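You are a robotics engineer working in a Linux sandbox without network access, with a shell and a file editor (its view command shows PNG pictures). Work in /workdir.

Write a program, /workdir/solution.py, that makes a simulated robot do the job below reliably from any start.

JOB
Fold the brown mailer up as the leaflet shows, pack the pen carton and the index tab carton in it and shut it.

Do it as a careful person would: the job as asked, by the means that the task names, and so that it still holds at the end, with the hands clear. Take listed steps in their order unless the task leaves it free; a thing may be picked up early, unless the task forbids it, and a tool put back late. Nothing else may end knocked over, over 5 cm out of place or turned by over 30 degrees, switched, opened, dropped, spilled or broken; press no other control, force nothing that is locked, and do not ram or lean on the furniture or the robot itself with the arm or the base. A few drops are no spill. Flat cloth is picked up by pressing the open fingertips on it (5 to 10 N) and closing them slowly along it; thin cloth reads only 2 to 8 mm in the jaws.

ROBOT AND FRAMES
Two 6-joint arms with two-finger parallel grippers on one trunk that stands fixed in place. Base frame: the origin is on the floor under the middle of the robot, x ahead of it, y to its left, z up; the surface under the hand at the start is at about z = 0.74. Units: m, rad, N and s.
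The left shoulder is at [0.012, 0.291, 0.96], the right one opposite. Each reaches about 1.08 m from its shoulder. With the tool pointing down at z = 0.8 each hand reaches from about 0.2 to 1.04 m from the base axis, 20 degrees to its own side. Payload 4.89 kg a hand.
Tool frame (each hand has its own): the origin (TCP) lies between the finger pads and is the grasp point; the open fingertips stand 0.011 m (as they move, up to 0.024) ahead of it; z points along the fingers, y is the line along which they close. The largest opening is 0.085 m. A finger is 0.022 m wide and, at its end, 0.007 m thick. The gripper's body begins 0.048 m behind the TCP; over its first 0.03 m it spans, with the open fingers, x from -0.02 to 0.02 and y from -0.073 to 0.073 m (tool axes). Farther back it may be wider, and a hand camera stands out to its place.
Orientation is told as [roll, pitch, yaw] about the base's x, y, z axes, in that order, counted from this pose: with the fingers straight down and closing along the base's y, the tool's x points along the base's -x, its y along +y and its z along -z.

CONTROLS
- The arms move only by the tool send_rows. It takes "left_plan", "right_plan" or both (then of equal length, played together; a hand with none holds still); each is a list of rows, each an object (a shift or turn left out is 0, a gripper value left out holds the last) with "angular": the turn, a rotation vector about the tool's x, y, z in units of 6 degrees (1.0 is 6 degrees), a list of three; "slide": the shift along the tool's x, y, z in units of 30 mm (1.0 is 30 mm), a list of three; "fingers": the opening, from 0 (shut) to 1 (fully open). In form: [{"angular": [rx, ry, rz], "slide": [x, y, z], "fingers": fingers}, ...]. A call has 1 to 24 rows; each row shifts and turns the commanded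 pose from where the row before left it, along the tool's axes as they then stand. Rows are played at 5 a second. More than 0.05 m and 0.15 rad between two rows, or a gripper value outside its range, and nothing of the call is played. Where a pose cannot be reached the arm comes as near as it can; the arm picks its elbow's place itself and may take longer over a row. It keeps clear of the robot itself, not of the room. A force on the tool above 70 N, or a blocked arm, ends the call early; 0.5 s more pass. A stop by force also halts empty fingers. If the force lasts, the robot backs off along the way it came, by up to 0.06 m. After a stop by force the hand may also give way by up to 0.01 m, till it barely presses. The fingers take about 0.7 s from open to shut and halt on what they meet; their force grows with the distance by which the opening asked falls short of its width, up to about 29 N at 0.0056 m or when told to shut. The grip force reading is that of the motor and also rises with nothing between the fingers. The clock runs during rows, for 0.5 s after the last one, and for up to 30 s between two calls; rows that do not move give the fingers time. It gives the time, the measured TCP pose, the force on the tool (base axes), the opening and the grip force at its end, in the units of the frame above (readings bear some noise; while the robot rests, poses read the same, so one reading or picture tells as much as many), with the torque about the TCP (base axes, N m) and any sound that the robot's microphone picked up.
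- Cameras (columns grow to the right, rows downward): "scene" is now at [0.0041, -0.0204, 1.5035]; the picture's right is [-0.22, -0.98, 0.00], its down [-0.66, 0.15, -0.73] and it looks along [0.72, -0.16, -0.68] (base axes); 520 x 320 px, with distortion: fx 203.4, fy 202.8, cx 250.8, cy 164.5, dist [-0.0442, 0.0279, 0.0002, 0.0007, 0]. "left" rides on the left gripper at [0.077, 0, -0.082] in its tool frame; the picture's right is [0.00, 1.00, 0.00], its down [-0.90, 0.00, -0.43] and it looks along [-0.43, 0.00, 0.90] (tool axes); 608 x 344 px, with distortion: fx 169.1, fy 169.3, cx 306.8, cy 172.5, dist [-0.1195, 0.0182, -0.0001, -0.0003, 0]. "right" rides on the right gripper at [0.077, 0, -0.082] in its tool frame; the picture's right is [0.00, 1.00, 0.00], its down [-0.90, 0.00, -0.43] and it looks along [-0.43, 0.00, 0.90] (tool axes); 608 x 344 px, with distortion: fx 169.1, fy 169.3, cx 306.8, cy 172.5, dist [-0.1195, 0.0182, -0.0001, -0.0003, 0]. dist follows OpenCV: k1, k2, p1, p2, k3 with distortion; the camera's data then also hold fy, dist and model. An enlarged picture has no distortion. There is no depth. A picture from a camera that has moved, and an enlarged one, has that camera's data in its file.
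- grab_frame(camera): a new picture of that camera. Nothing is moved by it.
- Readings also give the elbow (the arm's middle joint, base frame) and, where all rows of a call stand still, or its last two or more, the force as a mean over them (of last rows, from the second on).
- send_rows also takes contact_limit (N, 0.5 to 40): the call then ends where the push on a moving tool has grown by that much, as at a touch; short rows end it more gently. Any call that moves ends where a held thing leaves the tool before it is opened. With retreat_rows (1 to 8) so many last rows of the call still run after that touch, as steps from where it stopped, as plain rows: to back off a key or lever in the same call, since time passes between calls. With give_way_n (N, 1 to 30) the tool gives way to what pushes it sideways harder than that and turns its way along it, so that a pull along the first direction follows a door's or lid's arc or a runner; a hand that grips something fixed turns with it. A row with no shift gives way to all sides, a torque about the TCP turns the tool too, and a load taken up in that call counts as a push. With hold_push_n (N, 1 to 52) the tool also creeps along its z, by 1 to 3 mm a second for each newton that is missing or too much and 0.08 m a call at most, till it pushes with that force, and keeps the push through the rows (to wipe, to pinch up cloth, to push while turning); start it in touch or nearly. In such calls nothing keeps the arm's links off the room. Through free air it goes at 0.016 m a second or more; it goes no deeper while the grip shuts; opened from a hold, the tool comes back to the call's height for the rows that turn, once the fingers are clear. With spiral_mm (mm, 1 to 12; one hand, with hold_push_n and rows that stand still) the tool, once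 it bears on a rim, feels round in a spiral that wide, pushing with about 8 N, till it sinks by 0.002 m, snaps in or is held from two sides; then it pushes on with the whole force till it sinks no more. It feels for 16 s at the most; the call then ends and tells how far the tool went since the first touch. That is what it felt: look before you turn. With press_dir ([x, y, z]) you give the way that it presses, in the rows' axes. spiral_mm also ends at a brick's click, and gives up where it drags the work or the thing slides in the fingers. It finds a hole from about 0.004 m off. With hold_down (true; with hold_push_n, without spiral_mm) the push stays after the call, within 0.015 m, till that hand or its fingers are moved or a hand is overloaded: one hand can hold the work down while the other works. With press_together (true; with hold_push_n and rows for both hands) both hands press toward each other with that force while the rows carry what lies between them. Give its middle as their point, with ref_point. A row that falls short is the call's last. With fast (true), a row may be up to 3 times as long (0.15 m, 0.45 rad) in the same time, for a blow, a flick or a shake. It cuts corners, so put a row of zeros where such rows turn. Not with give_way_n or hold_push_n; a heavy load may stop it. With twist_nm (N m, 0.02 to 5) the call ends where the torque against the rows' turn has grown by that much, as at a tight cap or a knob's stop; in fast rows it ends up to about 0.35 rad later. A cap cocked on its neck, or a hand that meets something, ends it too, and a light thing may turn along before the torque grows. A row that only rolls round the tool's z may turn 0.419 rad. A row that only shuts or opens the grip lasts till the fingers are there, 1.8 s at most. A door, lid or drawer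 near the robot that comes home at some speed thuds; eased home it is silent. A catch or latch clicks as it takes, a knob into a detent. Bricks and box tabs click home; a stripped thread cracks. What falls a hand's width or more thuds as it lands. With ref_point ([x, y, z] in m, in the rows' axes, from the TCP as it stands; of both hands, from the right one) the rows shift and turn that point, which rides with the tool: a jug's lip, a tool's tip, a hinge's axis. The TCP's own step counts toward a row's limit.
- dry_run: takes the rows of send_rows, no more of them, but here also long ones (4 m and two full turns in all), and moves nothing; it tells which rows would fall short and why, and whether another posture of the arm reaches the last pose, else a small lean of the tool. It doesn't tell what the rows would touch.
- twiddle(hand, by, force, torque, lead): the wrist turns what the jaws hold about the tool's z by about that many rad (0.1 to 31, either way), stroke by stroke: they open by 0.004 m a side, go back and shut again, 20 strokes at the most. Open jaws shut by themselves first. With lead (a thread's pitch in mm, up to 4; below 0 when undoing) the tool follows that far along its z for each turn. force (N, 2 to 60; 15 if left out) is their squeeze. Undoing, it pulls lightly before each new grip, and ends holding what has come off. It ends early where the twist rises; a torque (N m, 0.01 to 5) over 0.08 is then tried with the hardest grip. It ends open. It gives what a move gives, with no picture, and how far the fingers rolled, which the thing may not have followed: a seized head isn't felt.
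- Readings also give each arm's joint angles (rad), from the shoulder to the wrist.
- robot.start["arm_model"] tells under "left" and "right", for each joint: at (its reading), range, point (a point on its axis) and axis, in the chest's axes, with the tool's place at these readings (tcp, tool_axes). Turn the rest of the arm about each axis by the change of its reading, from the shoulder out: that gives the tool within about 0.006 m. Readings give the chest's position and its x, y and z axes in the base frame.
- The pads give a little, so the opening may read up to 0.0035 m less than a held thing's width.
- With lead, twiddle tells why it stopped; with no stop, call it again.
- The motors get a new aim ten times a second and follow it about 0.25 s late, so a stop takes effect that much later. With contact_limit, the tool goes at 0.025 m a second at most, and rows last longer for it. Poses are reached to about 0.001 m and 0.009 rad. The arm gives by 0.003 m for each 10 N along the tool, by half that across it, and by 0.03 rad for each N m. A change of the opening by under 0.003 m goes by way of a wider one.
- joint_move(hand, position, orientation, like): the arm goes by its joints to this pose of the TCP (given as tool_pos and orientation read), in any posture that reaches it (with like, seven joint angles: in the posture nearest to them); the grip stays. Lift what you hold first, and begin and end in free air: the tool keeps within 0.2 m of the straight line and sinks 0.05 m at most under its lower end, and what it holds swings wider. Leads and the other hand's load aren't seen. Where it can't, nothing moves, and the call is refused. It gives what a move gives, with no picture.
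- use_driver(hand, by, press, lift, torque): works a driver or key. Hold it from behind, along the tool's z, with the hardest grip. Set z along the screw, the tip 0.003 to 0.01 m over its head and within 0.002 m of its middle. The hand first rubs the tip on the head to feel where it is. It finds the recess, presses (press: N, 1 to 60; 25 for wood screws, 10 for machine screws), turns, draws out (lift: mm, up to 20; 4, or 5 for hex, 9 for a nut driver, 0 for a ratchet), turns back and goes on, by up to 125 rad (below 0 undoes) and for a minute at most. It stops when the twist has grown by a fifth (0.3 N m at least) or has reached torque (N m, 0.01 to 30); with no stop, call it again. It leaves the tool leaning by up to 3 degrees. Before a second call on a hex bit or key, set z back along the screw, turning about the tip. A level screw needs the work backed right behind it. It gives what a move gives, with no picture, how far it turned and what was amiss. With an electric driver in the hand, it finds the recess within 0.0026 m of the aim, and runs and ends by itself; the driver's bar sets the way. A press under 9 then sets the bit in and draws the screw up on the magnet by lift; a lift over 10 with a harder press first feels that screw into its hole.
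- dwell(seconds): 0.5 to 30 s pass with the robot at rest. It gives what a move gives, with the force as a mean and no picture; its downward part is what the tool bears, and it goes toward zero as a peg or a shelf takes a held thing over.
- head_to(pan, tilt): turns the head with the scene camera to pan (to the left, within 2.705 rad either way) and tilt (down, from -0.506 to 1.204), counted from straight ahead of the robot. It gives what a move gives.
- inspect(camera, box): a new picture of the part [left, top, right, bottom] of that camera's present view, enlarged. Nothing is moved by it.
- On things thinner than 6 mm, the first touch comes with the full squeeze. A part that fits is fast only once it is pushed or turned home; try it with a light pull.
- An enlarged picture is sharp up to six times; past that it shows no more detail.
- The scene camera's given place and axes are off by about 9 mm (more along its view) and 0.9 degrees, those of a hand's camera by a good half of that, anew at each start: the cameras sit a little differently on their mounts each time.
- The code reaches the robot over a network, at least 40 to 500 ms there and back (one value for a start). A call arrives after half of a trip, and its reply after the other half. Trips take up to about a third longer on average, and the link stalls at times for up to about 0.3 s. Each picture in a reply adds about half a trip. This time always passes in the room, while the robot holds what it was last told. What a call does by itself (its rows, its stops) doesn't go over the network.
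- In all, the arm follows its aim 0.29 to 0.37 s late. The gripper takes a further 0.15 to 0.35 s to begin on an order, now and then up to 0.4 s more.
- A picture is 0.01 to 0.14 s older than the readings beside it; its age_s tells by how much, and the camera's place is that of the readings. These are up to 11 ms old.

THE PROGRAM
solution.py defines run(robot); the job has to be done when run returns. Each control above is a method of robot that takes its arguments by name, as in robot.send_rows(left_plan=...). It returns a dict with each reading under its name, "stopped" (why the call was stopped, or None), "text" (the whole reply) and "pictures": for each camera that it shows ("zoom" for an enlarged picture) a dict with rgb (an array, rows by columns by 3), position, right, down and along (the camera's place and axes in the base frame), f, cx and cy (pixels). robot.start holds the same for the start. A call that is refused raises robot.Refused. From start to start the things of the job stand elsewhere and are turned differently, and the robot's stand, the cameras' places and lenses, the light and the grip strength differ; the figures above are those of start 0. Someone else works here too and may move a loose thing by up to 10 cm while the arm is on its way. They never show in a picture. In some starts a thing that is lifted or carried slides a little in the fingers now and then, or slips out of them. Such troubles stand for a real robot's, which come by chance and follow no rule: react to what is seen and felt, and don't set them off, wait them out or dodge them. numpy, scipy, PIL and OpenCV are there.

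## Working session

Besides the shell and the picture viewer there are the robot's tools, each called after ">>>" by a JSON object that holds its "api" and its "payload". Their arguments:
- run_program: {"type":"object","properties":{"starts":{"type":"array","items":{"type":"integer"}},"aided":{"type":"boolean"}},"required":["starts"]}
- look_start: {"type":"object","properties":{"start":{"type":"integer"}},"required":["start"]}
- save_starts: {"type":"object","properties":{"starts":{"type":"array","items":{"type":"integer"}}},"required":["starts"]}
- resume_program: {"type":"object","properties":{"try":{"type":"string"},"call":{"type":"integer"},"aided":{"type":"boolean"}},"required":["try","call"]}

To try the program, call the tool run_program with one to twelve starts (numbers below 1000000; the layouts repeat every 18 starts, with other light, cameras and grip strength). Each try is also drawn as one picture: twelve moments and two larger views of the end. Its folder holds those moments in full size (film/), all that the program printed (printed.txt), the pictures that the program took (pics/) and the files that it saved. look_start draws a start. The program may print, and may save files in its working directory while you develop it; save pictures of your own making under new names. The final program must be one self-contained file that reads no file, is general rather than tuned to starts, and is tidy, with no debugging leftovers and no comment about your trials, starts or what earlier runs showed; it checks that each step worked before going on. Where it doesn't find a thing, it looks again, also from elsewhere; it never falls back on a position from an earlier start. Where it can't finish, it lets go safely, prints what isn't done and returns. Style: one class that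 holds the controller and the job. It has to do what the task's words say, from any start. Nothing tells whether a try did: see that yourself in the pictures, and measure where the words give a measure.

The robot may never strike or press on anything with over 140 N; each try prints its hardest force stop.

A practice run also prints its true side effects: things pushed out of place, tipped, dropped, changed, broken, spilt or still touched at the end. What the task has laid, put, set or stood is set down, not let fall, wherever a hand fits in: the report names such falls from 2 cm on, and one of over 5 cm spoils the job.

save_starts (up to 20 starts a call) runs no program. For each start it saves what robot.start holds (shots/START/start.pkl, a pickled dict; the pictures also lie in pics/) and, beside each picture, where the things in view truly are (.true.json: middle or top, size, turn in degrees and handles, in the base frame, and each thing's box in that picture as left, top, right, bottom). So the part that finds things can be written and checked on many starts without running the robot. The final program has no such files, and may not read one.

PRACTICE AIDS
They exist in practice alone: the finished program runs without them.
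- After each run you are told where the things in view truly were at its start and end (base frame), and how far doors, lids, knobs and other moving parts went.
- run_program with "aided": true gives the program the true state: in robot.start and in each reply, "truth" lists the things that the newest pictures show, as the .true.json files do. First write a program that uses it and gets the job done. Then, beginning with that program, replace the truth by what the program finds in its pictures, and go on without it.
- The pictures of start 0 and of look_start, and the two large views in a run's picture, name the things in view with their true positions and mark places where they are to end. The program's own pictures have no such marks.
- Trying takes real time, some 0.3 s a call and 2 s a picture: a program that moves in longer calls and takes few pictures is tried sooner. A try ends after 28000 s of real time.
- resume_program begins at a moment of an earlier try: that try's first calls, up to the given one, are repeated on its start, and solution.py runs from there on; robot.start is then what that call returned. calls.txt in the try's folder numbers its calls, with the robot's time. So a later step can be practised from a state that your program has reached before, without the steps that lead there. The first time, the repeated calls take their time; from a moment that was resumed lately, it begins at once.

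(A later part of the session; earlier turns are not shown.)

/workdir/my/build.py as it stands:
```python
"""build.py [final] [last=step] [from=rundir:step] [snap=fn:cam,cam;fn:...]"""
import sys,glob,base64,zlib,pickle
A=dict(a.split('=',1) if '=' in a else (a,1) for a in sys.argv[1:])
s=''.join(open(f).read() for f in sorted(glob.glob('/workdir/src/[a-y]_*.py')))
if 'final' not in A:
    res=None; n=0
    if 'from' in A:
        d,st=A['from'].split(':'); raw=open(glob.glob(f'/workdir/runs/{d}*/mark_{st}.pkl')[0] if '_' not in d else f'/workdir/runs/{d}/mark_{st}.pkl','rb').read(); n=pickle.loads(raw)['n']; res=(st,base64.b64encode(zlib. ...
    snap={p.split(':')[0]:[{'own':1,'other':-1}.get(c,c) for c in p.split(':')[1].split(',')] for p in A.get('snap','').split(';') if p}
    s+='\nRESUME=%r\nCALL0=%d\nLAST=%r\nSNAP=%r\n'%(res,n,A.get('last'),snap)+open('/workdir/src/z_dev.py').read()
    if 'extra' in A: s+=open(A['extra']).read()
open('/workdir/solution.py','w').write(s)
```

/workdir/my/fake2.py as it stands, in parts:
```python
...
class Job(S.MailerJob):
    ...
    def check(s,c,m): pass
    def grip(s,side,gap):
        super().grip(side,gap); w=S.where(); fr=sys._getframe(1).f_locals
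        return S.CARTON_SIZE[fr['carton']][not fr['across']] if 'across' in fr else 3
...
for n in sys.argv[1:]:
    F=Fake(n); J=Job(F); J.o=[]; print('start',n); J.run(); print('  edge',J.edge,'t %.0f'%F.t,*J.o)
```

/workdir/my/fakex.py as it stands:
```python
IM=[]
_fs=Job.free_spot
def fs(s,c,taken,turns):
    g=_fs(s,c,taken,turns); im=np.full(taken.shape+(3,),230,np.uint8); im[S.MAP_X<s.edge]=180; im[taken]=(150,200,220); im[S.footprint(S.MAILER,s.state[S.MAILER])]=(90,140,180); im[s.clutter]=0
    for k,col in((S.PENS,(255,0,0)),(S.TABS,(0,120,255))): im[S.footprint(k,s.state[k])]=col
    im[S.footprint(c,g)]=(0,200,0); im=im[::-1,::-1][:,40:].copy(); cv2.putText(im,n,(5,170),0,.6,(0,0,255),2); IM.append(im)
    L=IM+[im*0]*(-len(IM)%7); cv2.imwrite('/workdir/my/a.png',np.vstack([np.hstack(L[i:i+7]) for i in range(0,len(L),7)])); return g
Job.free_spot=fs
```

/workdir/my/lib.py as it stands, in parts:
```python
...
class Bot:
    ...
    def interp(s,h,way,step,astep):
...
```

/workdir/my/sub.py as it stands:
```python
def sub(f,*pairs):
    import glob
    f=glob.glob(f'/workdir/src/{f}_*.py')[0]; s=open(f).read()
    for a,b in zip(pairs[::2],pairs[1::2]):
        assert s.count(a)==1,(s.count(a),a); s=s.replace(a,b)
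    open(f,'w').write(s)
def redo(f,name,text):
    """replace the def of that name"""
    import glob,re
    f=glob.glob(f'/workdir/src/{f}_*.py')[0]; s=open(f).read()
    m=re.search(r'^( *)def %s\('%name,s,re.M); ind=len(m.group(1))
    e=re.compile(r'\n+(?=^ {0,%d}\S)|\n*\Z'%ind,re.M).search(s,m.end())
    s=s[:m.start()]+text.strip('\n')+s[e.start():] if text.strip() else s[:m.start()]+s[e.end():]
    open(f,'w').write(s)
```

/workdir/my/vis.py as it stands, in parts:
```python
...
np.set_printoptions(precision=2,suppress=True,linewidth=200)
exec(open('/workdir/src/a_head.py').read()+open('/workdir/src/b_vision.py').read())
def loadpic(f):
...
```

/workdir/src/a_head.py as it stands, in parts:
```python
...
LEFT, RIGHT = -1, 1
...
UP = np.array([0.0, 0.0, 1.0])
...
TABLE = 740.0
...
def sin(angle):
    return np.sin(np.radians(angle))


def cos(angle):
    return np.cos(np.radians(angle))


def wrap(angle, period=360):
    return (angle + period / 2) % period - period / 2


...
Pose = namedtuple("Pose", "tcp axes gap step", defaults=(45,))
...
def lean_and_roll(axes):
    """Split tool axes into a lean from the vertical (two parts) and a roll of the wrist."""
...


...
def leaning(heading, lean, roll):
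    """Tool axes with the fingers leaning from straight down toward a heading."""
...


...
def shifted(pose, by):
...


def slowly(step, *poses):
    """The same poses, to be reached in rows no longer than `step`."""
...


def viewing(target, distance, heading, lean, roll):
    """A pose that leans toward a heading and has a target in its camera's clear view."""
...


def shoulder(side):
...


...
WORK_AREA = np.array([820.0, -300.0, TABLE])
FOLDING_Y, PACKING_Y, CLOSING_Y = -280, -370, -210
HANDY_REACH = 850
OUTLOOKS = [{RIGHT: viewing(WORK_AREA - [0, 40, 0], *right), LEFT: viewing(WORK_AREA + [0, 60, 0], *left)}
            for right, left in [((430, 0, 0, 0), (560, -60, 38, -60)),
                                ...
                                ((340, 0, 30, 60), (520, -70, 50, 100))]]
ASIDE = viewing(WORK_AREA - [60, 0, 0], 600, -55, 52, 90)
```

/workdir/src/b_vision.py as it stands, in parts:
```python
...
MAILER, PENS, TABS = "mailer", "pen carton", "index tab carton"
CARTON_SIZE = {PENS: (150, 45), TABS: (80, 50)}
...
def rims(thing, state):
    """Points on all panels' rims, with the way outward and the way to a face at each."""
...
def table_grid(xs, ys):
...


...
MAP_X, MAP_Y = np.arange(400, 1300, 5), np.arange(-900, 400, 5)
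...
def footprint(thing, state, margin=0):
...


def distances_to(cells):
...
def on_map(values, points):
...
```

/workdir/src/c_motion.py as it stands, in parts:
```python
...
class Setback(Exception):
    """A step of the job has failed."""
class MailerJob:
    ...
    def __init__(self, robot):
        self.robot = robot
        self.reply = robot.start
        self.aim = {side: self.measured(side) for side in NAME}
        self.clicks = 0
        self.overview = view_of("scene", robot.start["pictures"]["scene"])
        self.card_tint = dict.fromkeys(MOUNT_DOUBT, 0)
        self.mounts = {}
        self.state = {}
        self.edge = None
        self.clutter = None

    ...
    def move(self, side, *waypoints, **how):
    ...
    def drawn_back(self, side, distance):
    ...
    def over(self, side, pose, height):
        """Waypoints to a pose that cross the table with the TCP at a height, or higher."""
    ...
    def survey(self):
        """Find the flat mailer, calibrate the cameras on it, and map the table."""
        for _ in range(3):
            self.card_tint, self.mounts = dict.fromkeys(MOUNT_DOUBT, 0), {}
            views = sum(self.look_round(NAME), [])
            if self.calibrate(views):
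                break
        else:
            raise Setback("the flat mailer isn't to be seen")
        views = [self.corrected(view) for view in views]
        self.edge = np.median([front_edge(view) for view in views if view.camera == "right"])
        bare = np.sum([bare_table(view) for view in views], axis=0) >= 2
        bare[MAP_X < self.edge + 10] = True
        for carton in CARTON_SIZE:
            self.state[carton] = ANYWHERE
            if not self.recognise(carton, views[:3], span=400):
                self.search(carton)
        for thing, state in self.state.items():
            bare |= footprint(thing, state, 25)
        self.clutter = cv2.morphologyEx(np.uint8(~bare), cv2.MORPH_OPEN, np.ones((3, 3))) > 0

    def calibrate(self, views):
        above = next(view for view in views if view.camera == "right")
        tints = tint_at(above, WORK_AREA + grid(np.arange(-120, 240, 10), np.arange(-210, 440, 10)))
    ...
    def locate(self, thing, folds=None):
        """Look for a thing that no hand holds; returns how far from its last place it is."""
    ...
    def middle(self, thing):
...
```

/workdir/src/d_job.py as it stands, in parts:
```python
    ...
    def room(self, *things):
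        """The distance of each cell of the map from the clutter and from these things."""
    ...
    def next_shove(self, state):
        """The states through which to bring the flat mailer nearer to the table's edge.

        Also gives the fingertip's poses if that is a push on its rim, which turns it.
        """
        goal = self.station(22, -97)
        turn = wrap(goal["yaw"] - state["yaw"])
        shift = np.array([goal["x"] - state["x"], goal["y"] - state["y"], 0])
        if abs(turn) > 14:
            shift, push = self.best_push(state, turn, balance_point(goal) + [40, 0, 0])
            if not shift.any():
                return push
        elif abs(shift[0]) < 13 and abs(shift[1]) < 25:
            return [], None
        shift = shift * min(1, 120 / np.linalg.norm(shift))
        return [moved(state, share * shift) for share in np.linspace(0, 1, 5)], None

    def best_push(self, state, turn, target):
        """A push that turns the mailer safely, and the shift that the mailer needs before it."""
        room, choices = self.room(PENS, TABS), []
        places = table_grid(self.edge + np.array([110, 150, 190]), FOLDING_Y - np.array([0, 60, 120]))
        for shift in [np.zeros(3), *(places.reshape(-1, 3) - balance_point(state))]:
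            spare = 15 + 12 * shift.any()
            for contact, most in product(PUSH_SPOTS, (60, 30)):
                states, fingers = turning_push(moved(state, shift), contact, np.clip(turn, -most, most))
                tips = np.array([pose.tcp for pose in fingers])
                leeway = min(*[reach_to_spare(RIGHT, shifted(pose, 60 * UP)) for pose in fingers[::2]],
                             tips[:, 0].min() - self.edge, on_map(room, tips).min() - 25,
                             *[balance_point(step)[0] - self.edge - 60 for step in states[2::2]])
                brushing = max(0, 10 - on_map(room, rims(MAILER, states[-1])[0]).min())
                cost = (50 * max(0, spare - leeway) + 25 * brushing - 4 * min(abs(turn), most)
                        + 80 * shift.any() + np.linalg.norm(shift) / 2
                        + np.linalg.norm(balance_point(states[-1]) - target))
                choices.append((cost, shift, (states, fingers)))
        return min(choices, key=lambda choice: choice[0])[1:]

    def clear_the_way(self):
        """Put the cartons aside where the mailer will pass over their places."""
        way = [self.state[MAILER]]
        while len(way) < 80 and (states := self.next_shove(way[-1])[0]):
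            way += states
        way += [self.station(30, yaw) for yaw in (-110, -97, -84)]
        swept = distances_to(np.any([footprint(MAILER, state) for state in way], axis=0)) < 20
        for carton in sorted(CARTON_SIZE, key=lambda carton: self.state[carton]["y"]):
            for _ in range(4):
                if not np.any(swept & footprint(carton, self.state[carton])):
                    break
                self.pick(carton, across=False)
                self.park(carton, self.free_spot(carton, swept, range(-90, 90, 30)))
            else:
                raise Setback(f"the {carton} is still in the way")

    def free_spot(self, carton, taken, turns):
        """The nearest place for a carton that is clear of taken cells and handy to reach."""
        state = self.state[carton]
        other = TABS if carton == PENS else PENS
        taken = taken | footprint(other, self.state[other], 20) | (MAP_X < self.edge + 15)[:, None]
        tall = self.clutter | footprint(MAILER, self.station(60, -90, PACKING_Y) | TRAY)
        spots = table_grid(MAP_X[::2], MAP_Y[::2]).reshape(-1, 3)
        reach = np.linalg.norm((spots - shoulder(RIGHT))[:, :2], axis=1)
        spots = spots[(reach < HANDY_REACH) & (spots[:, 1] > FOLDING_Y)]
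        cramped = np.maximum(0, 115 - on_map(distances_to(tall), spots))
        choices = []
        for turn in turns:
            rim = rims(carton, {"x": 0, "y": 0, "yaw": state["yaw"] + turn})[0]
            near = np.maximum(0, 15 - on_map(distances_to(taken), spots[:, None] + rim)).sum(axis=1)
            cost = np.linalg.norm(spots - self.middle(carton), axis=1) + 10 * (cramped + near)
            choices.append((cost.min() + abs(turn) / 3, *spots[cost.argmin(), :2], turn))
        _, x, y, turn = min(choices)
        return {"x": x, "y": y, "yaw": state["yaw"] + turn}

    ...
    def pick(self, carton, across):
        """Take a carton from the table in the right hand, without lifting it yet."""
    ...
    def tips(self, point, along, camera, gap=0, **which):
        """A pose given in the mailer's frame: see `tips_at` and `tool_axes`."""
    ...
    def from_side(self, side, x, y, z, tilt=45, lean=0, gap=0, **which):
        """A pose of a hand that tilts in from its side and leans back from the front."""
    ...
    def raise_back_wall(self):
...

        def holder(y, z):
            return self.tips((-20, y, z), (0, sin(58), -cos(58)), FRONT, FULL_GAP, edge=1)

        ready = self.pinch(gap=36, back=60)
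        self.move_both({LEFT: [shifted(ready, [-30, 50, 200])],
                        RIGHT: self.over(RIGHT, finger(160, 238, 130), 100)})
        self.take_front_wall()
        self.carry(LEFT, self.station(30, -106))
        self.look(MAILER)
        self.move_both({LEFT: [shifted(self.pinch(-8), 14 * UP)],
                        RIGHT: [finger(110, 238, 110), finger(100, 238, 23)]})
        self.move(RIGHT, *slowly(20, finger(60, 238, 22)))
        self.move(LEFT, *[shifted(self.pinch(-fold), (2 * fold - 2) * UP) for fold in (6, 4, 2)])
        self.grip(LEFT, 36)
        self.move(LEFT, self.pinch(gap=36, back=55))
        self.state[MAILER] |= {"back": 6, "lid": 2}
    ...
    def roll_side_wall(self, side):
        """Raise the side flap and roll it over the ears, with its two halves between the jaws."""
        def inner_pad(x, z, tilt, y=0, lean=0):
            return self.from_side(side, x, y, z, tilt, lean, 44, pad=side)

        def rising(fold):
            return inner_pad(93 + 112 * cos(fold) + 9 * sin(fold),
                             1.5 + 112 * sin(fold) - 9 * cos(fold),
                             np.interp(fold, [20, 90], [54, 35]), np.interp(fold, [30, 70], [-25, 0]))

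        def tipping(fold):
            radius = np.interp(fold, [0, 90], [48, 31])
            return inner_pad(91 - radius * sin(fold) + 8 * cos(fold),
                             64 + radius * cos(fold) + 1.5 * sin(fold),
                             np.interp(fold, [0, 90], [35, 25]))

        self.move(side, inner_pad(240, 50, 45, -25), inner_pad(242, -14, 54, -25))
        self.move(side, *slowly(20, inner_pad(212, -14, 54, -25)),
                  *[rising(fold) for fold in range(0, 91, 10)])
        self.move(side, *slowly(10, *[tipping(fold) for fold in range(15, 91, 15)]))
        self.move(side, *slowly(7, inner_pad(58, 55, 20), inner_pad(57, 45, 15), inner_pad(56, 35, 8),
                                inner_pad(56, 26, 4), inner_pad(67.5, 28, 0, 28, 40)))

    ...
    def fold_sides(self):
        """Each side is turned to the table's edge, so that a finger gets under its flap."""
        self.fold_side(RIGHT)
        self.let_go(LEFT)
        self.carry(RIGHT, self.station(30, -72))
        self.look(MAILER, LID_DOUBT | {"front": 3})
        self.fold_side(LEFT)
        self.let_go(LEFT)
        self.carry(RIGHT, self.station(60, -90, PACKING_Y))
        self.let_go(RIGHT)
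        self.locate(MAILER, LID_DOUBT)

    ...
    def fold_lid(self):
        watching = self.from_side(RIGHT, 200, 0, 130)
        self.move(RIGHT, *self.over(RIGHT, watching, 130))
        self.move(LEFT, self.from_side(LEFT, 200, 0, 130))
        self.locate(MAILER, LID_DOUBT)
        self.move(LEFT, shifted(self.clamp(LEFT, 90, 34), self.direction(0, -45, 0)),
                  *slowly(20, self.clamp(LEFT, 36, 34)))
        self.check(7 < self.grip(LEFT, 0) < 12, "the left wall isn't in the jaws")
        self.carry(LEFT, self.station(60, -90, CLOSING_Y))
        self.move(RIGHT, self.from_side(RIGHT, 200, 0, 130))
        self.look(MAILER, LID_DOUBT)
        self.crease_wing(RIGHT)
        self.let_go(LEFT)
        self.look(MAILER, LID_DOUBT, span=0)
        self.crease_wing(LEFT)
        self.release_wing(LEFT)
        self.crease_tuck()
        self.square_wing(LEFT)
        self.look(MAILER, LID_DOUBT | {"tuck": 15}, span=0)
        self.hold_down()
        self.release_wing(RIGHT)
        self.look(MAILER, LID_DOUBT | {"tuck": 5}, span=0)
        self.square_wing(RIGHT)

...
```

View /workdir/my/a.png

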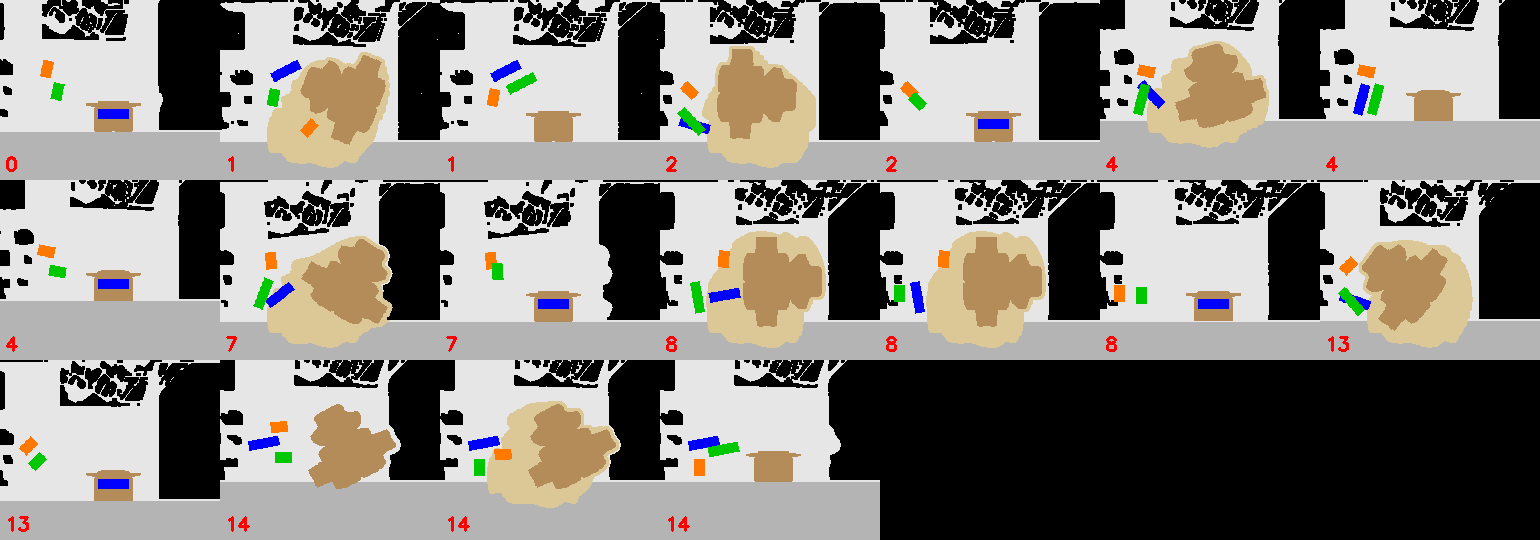

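```bash
cd /workdir; cat > /tmp/p.py <<'E'
from sub import *
sub('a','FOLDING_Y, PACKING_Y, CLOSING_Y = -280, -370, -210\nHANDY_REACH = 850\n','HANDY_REACH = 850\n',
'ASIDE = viewing(WORK_AREA - [60, 0, 0], 600, -55, 52, 90)\n','''ASIDE = viewing(WORK_AREA - [60, 0, 0], 600, -55, 52, 90)

# Where the mailer lies for each step: how far in from the table's front edge, how far at
# least from its right end, the least y at which the left arm still does its part, and its yaw.
STATIONS = {"pinching": (22, 290, -330, -97), RIGHT: (30, 405, -285, -106),
            LEFT: (30, 360, -285, -72), "packing": (60, 260, -400, -90),
            "closing": (60, 260, -185, -90)}
''')
redo('d','station','''
    def station(self, step):
        inset, leeway, least_y, yaw = STATIONS[step]
        return {"x": self.edge + inset, "y": max(self.right_end + leeway, least_y), "yaw": yaw}
''')
redo('d','free_spot','''
    def free_spot(self, carton, taken, turns):
        """The nearest place for a carton that is clear of taken cells and handy to reach."""
        other = TABS if carton == PENS else PENS
        taken = taken | footprint(other, self.state[other], 12) | (MAP_X < self.edge + 15)[:, None]
        spots = table_grid(MAP_X[::2], MAP_Y[MAP_Y > self.right_end + 490][::2]).reshape(-1, 3)
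        cramped = np.maximum(0, 115 - on_map(self.room(), spots))
        far = np.maximum(0, np.linalg.norm((spots - shoulder(RIGHT))[:, :2], axis=1) - HANDY_REACH)
        cost = np.linalg.norm(spots - self.middle(carton), axis=1) + cramped ** 2 + far ** 2
        choices = []
        for turn in turns:
            yaw = self.state[carton]["yaw"] + turn
            rim = spots[:, None] + rims(carton, {"x": 0, "y": 0, "yaw": yaw})[0]
            near = np.maximum(0, 12 - on_map(distances_to(taken), rim)).sum(axis=1)
            best = np.argmin(cost + 5 * near)
            choices.append((cost[best] + 5 * near[best] + abs(turn) / 3, *spots[best, :2], yaw))
        return dict(zip(("x", "y", "yaw"), min(choices)[1:]))
''')
sub('d','self.station(22, -97)','self.station("pinching")','FOLDING_Y - np.array([0, 60, 120])','self.right_end + np.array([260, 320, 380])',
 'way += [self.station(30, yaw) for yaw in (-110, -97, -84)]','way += [self.station(RIGHT) | {"yaw": yaw} for yaw in (-106, -95, -84)]',
 'axis=0)) < 20','axis=0)) < 12','self.station(30, -106)','self.station(RIGHT)','self.station(30, -72)','self.station(LEFT)',
 'self.station(60, -90, PACKING_Y)','self.station("packing")','self.station(60, -90, CLOSING_Y)','self.station("closing")',
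 'abs(shift[1]) < 25:','-70 < shift[1] < 15:')
sub('c','self.edge = None\n','self.edge = self.right_end = None\n','np.ones((3, 3))) > 0\n','''np.ones((3, 3))) > 0
        strip = self.clutter[abs(MAP_X - self.edge - 230) < 200].mean(axis=0) > 0.3
        self.right_end = MAP_Y[strip & (MAP_Y < self.state[MAILER]["y"])].max(initial=MAP_Y[0])
''')
E
PYTHONPATH=my python /tmp/p.py; sed -i "s/print('  edge',J.edge,/print('  edge',J.edge,J.right_end,/" my/fake2.py; python my/build.py; python my/fake2.py 0 1 2 4 7 8 13 14
```

```text
start 0
Stopped: the pen carton is still in the way. Not done: bringing the mailer to the table's edge, folding the back wall, folding the front wall, folding the side walls, packing the cartons, folding the lid's flaps, shutting the lid.
  edge 639.5 -595 t 55 parkp(125,45,57)(120,60,-33) parkp(120,60,-33)(120,60,-33) parkp(120,60,-33)(120,60,-33) parkp(120,60,-33)(120,60,-33)
start 1
  edge 589.5 -695 t 357 parki(68,-249,-41)(200,-80,-11) push(104,-352,-81) push(81,-339,-97) dragm(28,-331,-97) dragp(297,-193,-63)
start 2
Stopped: the pen carton is still in the way. Not done: bringing the mailer to the table's edge, folding the back wall, folding the front wall, folding the side walls, packing the cartons, folding the lid's flaps, shutting the lid.
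  edge 589.5 -600 t 56 parkp(81,24,74)(140,45,134) parkp(140,45,134)(140,45,134) parkp(140,45,134)(140,45,134) parkp(140,45,134)(140,45,134)
start 4
   raise_back_wall:979 right slack -0.001
   fold_lid:1173 left slack -0.001
   fold_lid:1175 left slack -0.001
   carry:939 left slack -0.001
   crease_tuck:1152 left slack -0.004
  edge 690.5 -700 t 341 parkp(134,-59,44)(120,-35,-16) push(73,-389,-97) dragm(27,-336,-97) dragi(160,-80,79)
start 7
   raise_back_wall:989 left q4 4.70
   raise_back_wall:992 left q4 4.70
   take_front_wall:951 left q4 4.71
   take_front_wall:954 left q4 4.71
  edge 588.5 -630 t 351 parkp(133,-102,-52)(162,25,-52) dragm(75,-352,-121) push(79,-340,-97) dragm(28,-331,-97) dragi(257,-82,4)
start 8
Stopped: the index tab carton is still in the way. Not done: bringing the mailer to the table's edge, folding the back wall, folding the front wall, folding the side walls, packing the cartons, folding the lid's flaps, shutting the lid.
  edge 590.0 -645 t 66 parkp(131,-125,-80)(220,-20,-20) parki(312,-121,-3)(280,-130,-3) parki(280,-130,-3)(280,-130,-3) parki(280,-130,-3)(280,-130,-3) parki(280,-130,-3)(280,-130,-3)
start 13
   raise_back_wall:984 left q4 4.70
   raise_back_wall:987 left q4 4.70
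   raise_back_wall:989 left q4 4.75
   raise_back_wall:992 left q4 4.75
   take_front_wall:951 left q4 4.77
   take_front_wall:954 left q4 4.77
  edge 590.5 -600 t 345 parkp(103,22,72)(120,55,-18) push(65,-255,-97) dragm(26,-304,-97) dragi(207,19,-45)
start 14
Stopped: the index tab carton is still in the way. Not done: bringing the mailer to the table's edge, folding the back wall, folding the front wall, folding the side walls, packing the cartons, folding the lid's flaps, shutting the lid.
  edge 688.0 -650 t 93 dragi(155,-140,-87) parki(155,-140,-87)(102,5,-57) parki(102,5,-57)(102,5,-57) parki(102,5,-57)(102,5,-57) parki(102,5,-57)(102,5,-57)
```

View /workdir/my/a.png

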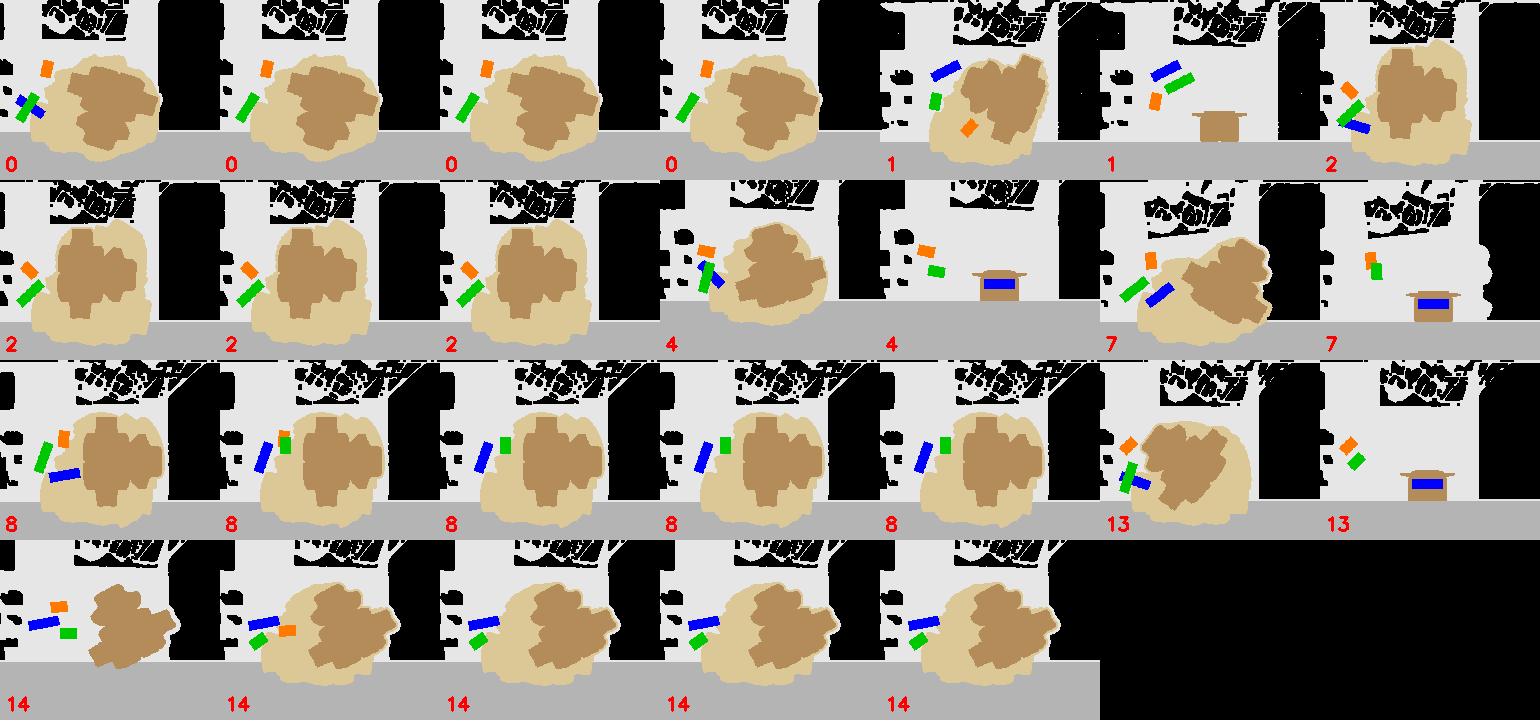

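```bash
cd /workdir; cat > /tmp/p.py <<'E'
from sub import *
import re
s=open('/workdir/src/a_head.py').read(); i=s.index('# Where the mailer lies')
open('/workdir/src/a_head.py','w').write(s[:i]+'''# Where the mailer lies for each step: how far in from the table's front edge, how far at
# least from its right end, how far at most from the left shoulder, and its yaw.
STATIONS = {"pinching": (22, 285, 980, -97), RIGHT: (30, 285, 966, -106),
            LEFT: (30, 285, 966, -72), "packing": (60, 260, 1050, -90),
            "closing": (60, 260, 900, -90)}


''')
redo('d','station','''
    def station(self, step):
        inset, leeway, reach, yaw = STATIONS[step]
        x = self.edge + inset
        least_y = shoulder(LEFT)[1] - np.sqrt(reach ** 2 - (x - shoulder(LEFT)[0]) ** 2)
        return {"x": x, "y": max(self.right_end + leeway, least_y), "yaw": yaw}
''')
sub('d','''        swept = distances_to(np.any([footprint(MAILER, state) for state in way], axis=0)) < 12
        for carton in sorted(CARTON_SIZE, key=lambda carton: self.state[carton]["y"]):
            for _ in range(4):
                if not np.any(swept & footprint(carton, self.state[carton])):
                    break
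                self.pick(carton, across=False)
                self.park(carton, self.free_spot(carton, swept, range(-90, 90, 30)))
            else:
                raise Setback(f"the {carton} is still in the way")
''','''        swept = distances_to(np.any([footprint(MAILER, state) for state in way], axis=0)) < 12
        for carton in CARTON_SIZE:
            if np.any(swept & footprint(carton, self.state[carton])):
                parked = any(self.park(carton, swept) for _ in range(4))
                self.check(parked, f"the {carton} is still in the way")
''','-70 < shift[1] < 15:','-60 < shift[1] < 20:')
redo('d','park','''
    def park(self, carton, taken):
        self.pick(carton, across=False)
        held, goal = self.aim[RIGHT], self.free_spot(carton, taken, range(-90, 90, 30))
        roll = lean_and_roll(held.axes)[2] + goal["yaw"] - self.state[carton]["yaw"]
        down = Pose(np.array([goal["x"], goal["y"], held.tcp[2] + 0.5]),
                    leaning(0, 0, 25 + wrap(roll - 25, 180)), 0)
        way = self.over(RIGHT, shifted(down, 10 * UP), held.tcp[2] - TABLE + 30)
        if self.move(RIGHT, *slowly(30, *way), wary=True):
            self.move(RIGHT, *slowly(4, down), wary=True, contact_limit=5)
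            self.state[carton] = goal
        self.grip(RIGHT, CARTON_SIZE[carton][1] + 18)
        self.move(RIGHT, self.drawn_back(RIGHT, 60))
        self.locate(carton)
        return np.linalg.norm((self.middle(carton) - down.tcp)[:2]) < 20
''')
sub('d','''        def rising(fold):
            return inner_pad(''','''        def under(x, z):
            return self.tips((side * x, -25, z), (-side * sin(52), 0, -cos(52)), UP, edge=1)

        def rising(fold):
            return inner_pad(''','''        def inner_pad(x, z, tilt, y=0, lean=0):
            return self.from_side(side, x, y, z, tilt, lean, 44, pad=side)''','''        def inner_pad(x, z, tilt, y=0, lean=0, gap=44):
            return self.from_side(side, x, y, z, tilt, lean, gap, pad=side)''',
'np.interp(fold, [30, 70], [-25, 0]))','np.interp(fold, [30, 70], [-25, 0]),\n                             gap=np.interp(fold, [30, 60], [0, 44]))',
'''        self.move(side, inner_pad(240, 50, 45, -25), inner_pad(242, -14, 54, -25))
        self.move(side, *slowly(20, inner_pad(212, -14, 54, -25)),
                  *[rising(fold) for fold in range(0, 91, 10)])
''','''        self.move(side, under(236, 30), under(236, -6), *slowly(15, under(210, -6), under(203, 15)))
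        self.move(side, *[rising(fold) for fold in range(30, 91, 10)])
''')
E
PYTHONPATH=my python /tmp/p.py; python my/build.py; python my/fake2.py 0 1 2 4 7 8 13 14
```

```text
start 0
  edge 639.5 -595 t 382 dragm(161,-351,74) push(184,-395,44) dragm(149,-373,44) push(146,-423,14) dragm(124,-334,14) push(53,-399,-46) dragm(108,-373,-46) push(27,-354,-97) dragm(23,-314,-97) dragi(212,-76,-12)
start 1Traceback (most recent call last):
  File "/workdir/my/fake2.py", line 59, in <module>
    F=Fake(n); J=Job(F); J.o=[]; print('start',n); J.run(); print('  edge',J.edge,J.right_end,'t %.0f'%F.t,*J.o)
                                                   ~~~~~^^
  File "/workdir/solution.py", line 1245, in run
    steps[0][1]()
    ~~~~~~~~~~~^^
  File "/workdir/solution.py", line 1228, in make_room
    self.clear_the_way()
    ~~~~~~~~~~~~~~~~~~^^
  File "/workdir/solution.py", line 767, in clear_the_way
    parked = any(self.park(carton, swept) for _ in range(4))
  File "/workdir/solution.py", line 767, in <genexpr>
    parked = any(self.park(carton, swept) for _ in range(4))
                 ~~~~~~~~~^^^^^^^^^^^^^^^
  File "/workdir/my/fake2.py", line 52, in park
    def park(s,c,g): s.o.append('park'+c[0]+f(s.state[c])+f(g)); super().park(c,g)
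                                                          ~^^^
  File "/workdir/my/fake2.py", line 44, in <lambda>
    f=lambda s:'(%.0f,%.0f,%.0f)'%(s['x']-J.edge,s['y'],S.wrap(s['yaw']))
                                   ~^^^^^
IndexError: only integers, slices (`:`), ellipsis (`...`), numpy.newaxis (`None`) and integer or boolean arrays are valid indices
```

View /workdir/my/a.png

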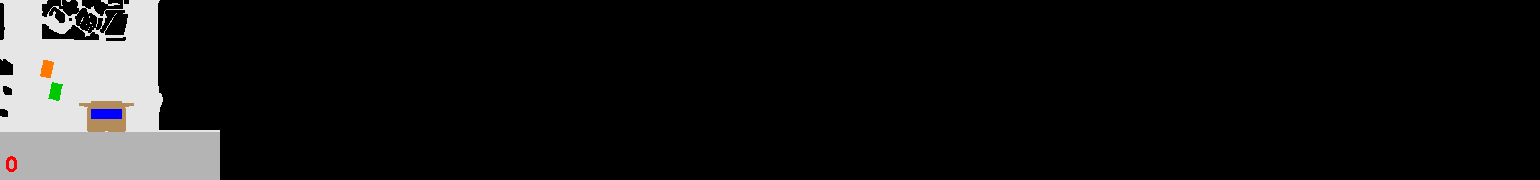

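```bash
cd /workdir; ls; ls src my runs | head -150; wc -l src/*.py
```

```text
my
pics
runs
shots
solution.py
src
start0
my:
a.png
b.png
build.py
dump.py
e1.py
e10.py
e11.py
e12.py
e13.py
e14.py
e15.py
e16.py
e17.py
e18.py
e2.py
e3.py
e4.py
e5.py
e6.py
e7.py
e8.py
e9.py
fake.py
fake2.py
fakex.py
l.sh
lib.py
mont.py
s011.pkl
s024.pkl
scenes0.png
scenes1.png
sub.py
t.py
t1.py
t2.py
v.sh
vis.py

runs:
002_start2
003_start2
004_start17
005_start17
006_start17
007_start17
008_start17
009_start17
010_start17
011_start5
012_start5
013_start5
014_start5
015_start5
016_start5
017_start5
018_start5
019_start5
020_start5
021_start5
022_start5
023_start5
024_start5
025_start5
026_start5
027_start5
028_start5
029_start5
030_start5
031_start5
032_start5
033_start5
034_start5
035_start0
035_start1
035_start13
035_start14
035_start2
035_start4
035_start7
035_start8

src:
a_head.py
b_vision.py
c_motion.py
d_job.py
z_dev.py
  150 src/a_head.py
  339 src/b_vision.py
  219 src/c_motion.py
  544 src/d_job.py
   93 src/z_dev.py
 1345 total
```

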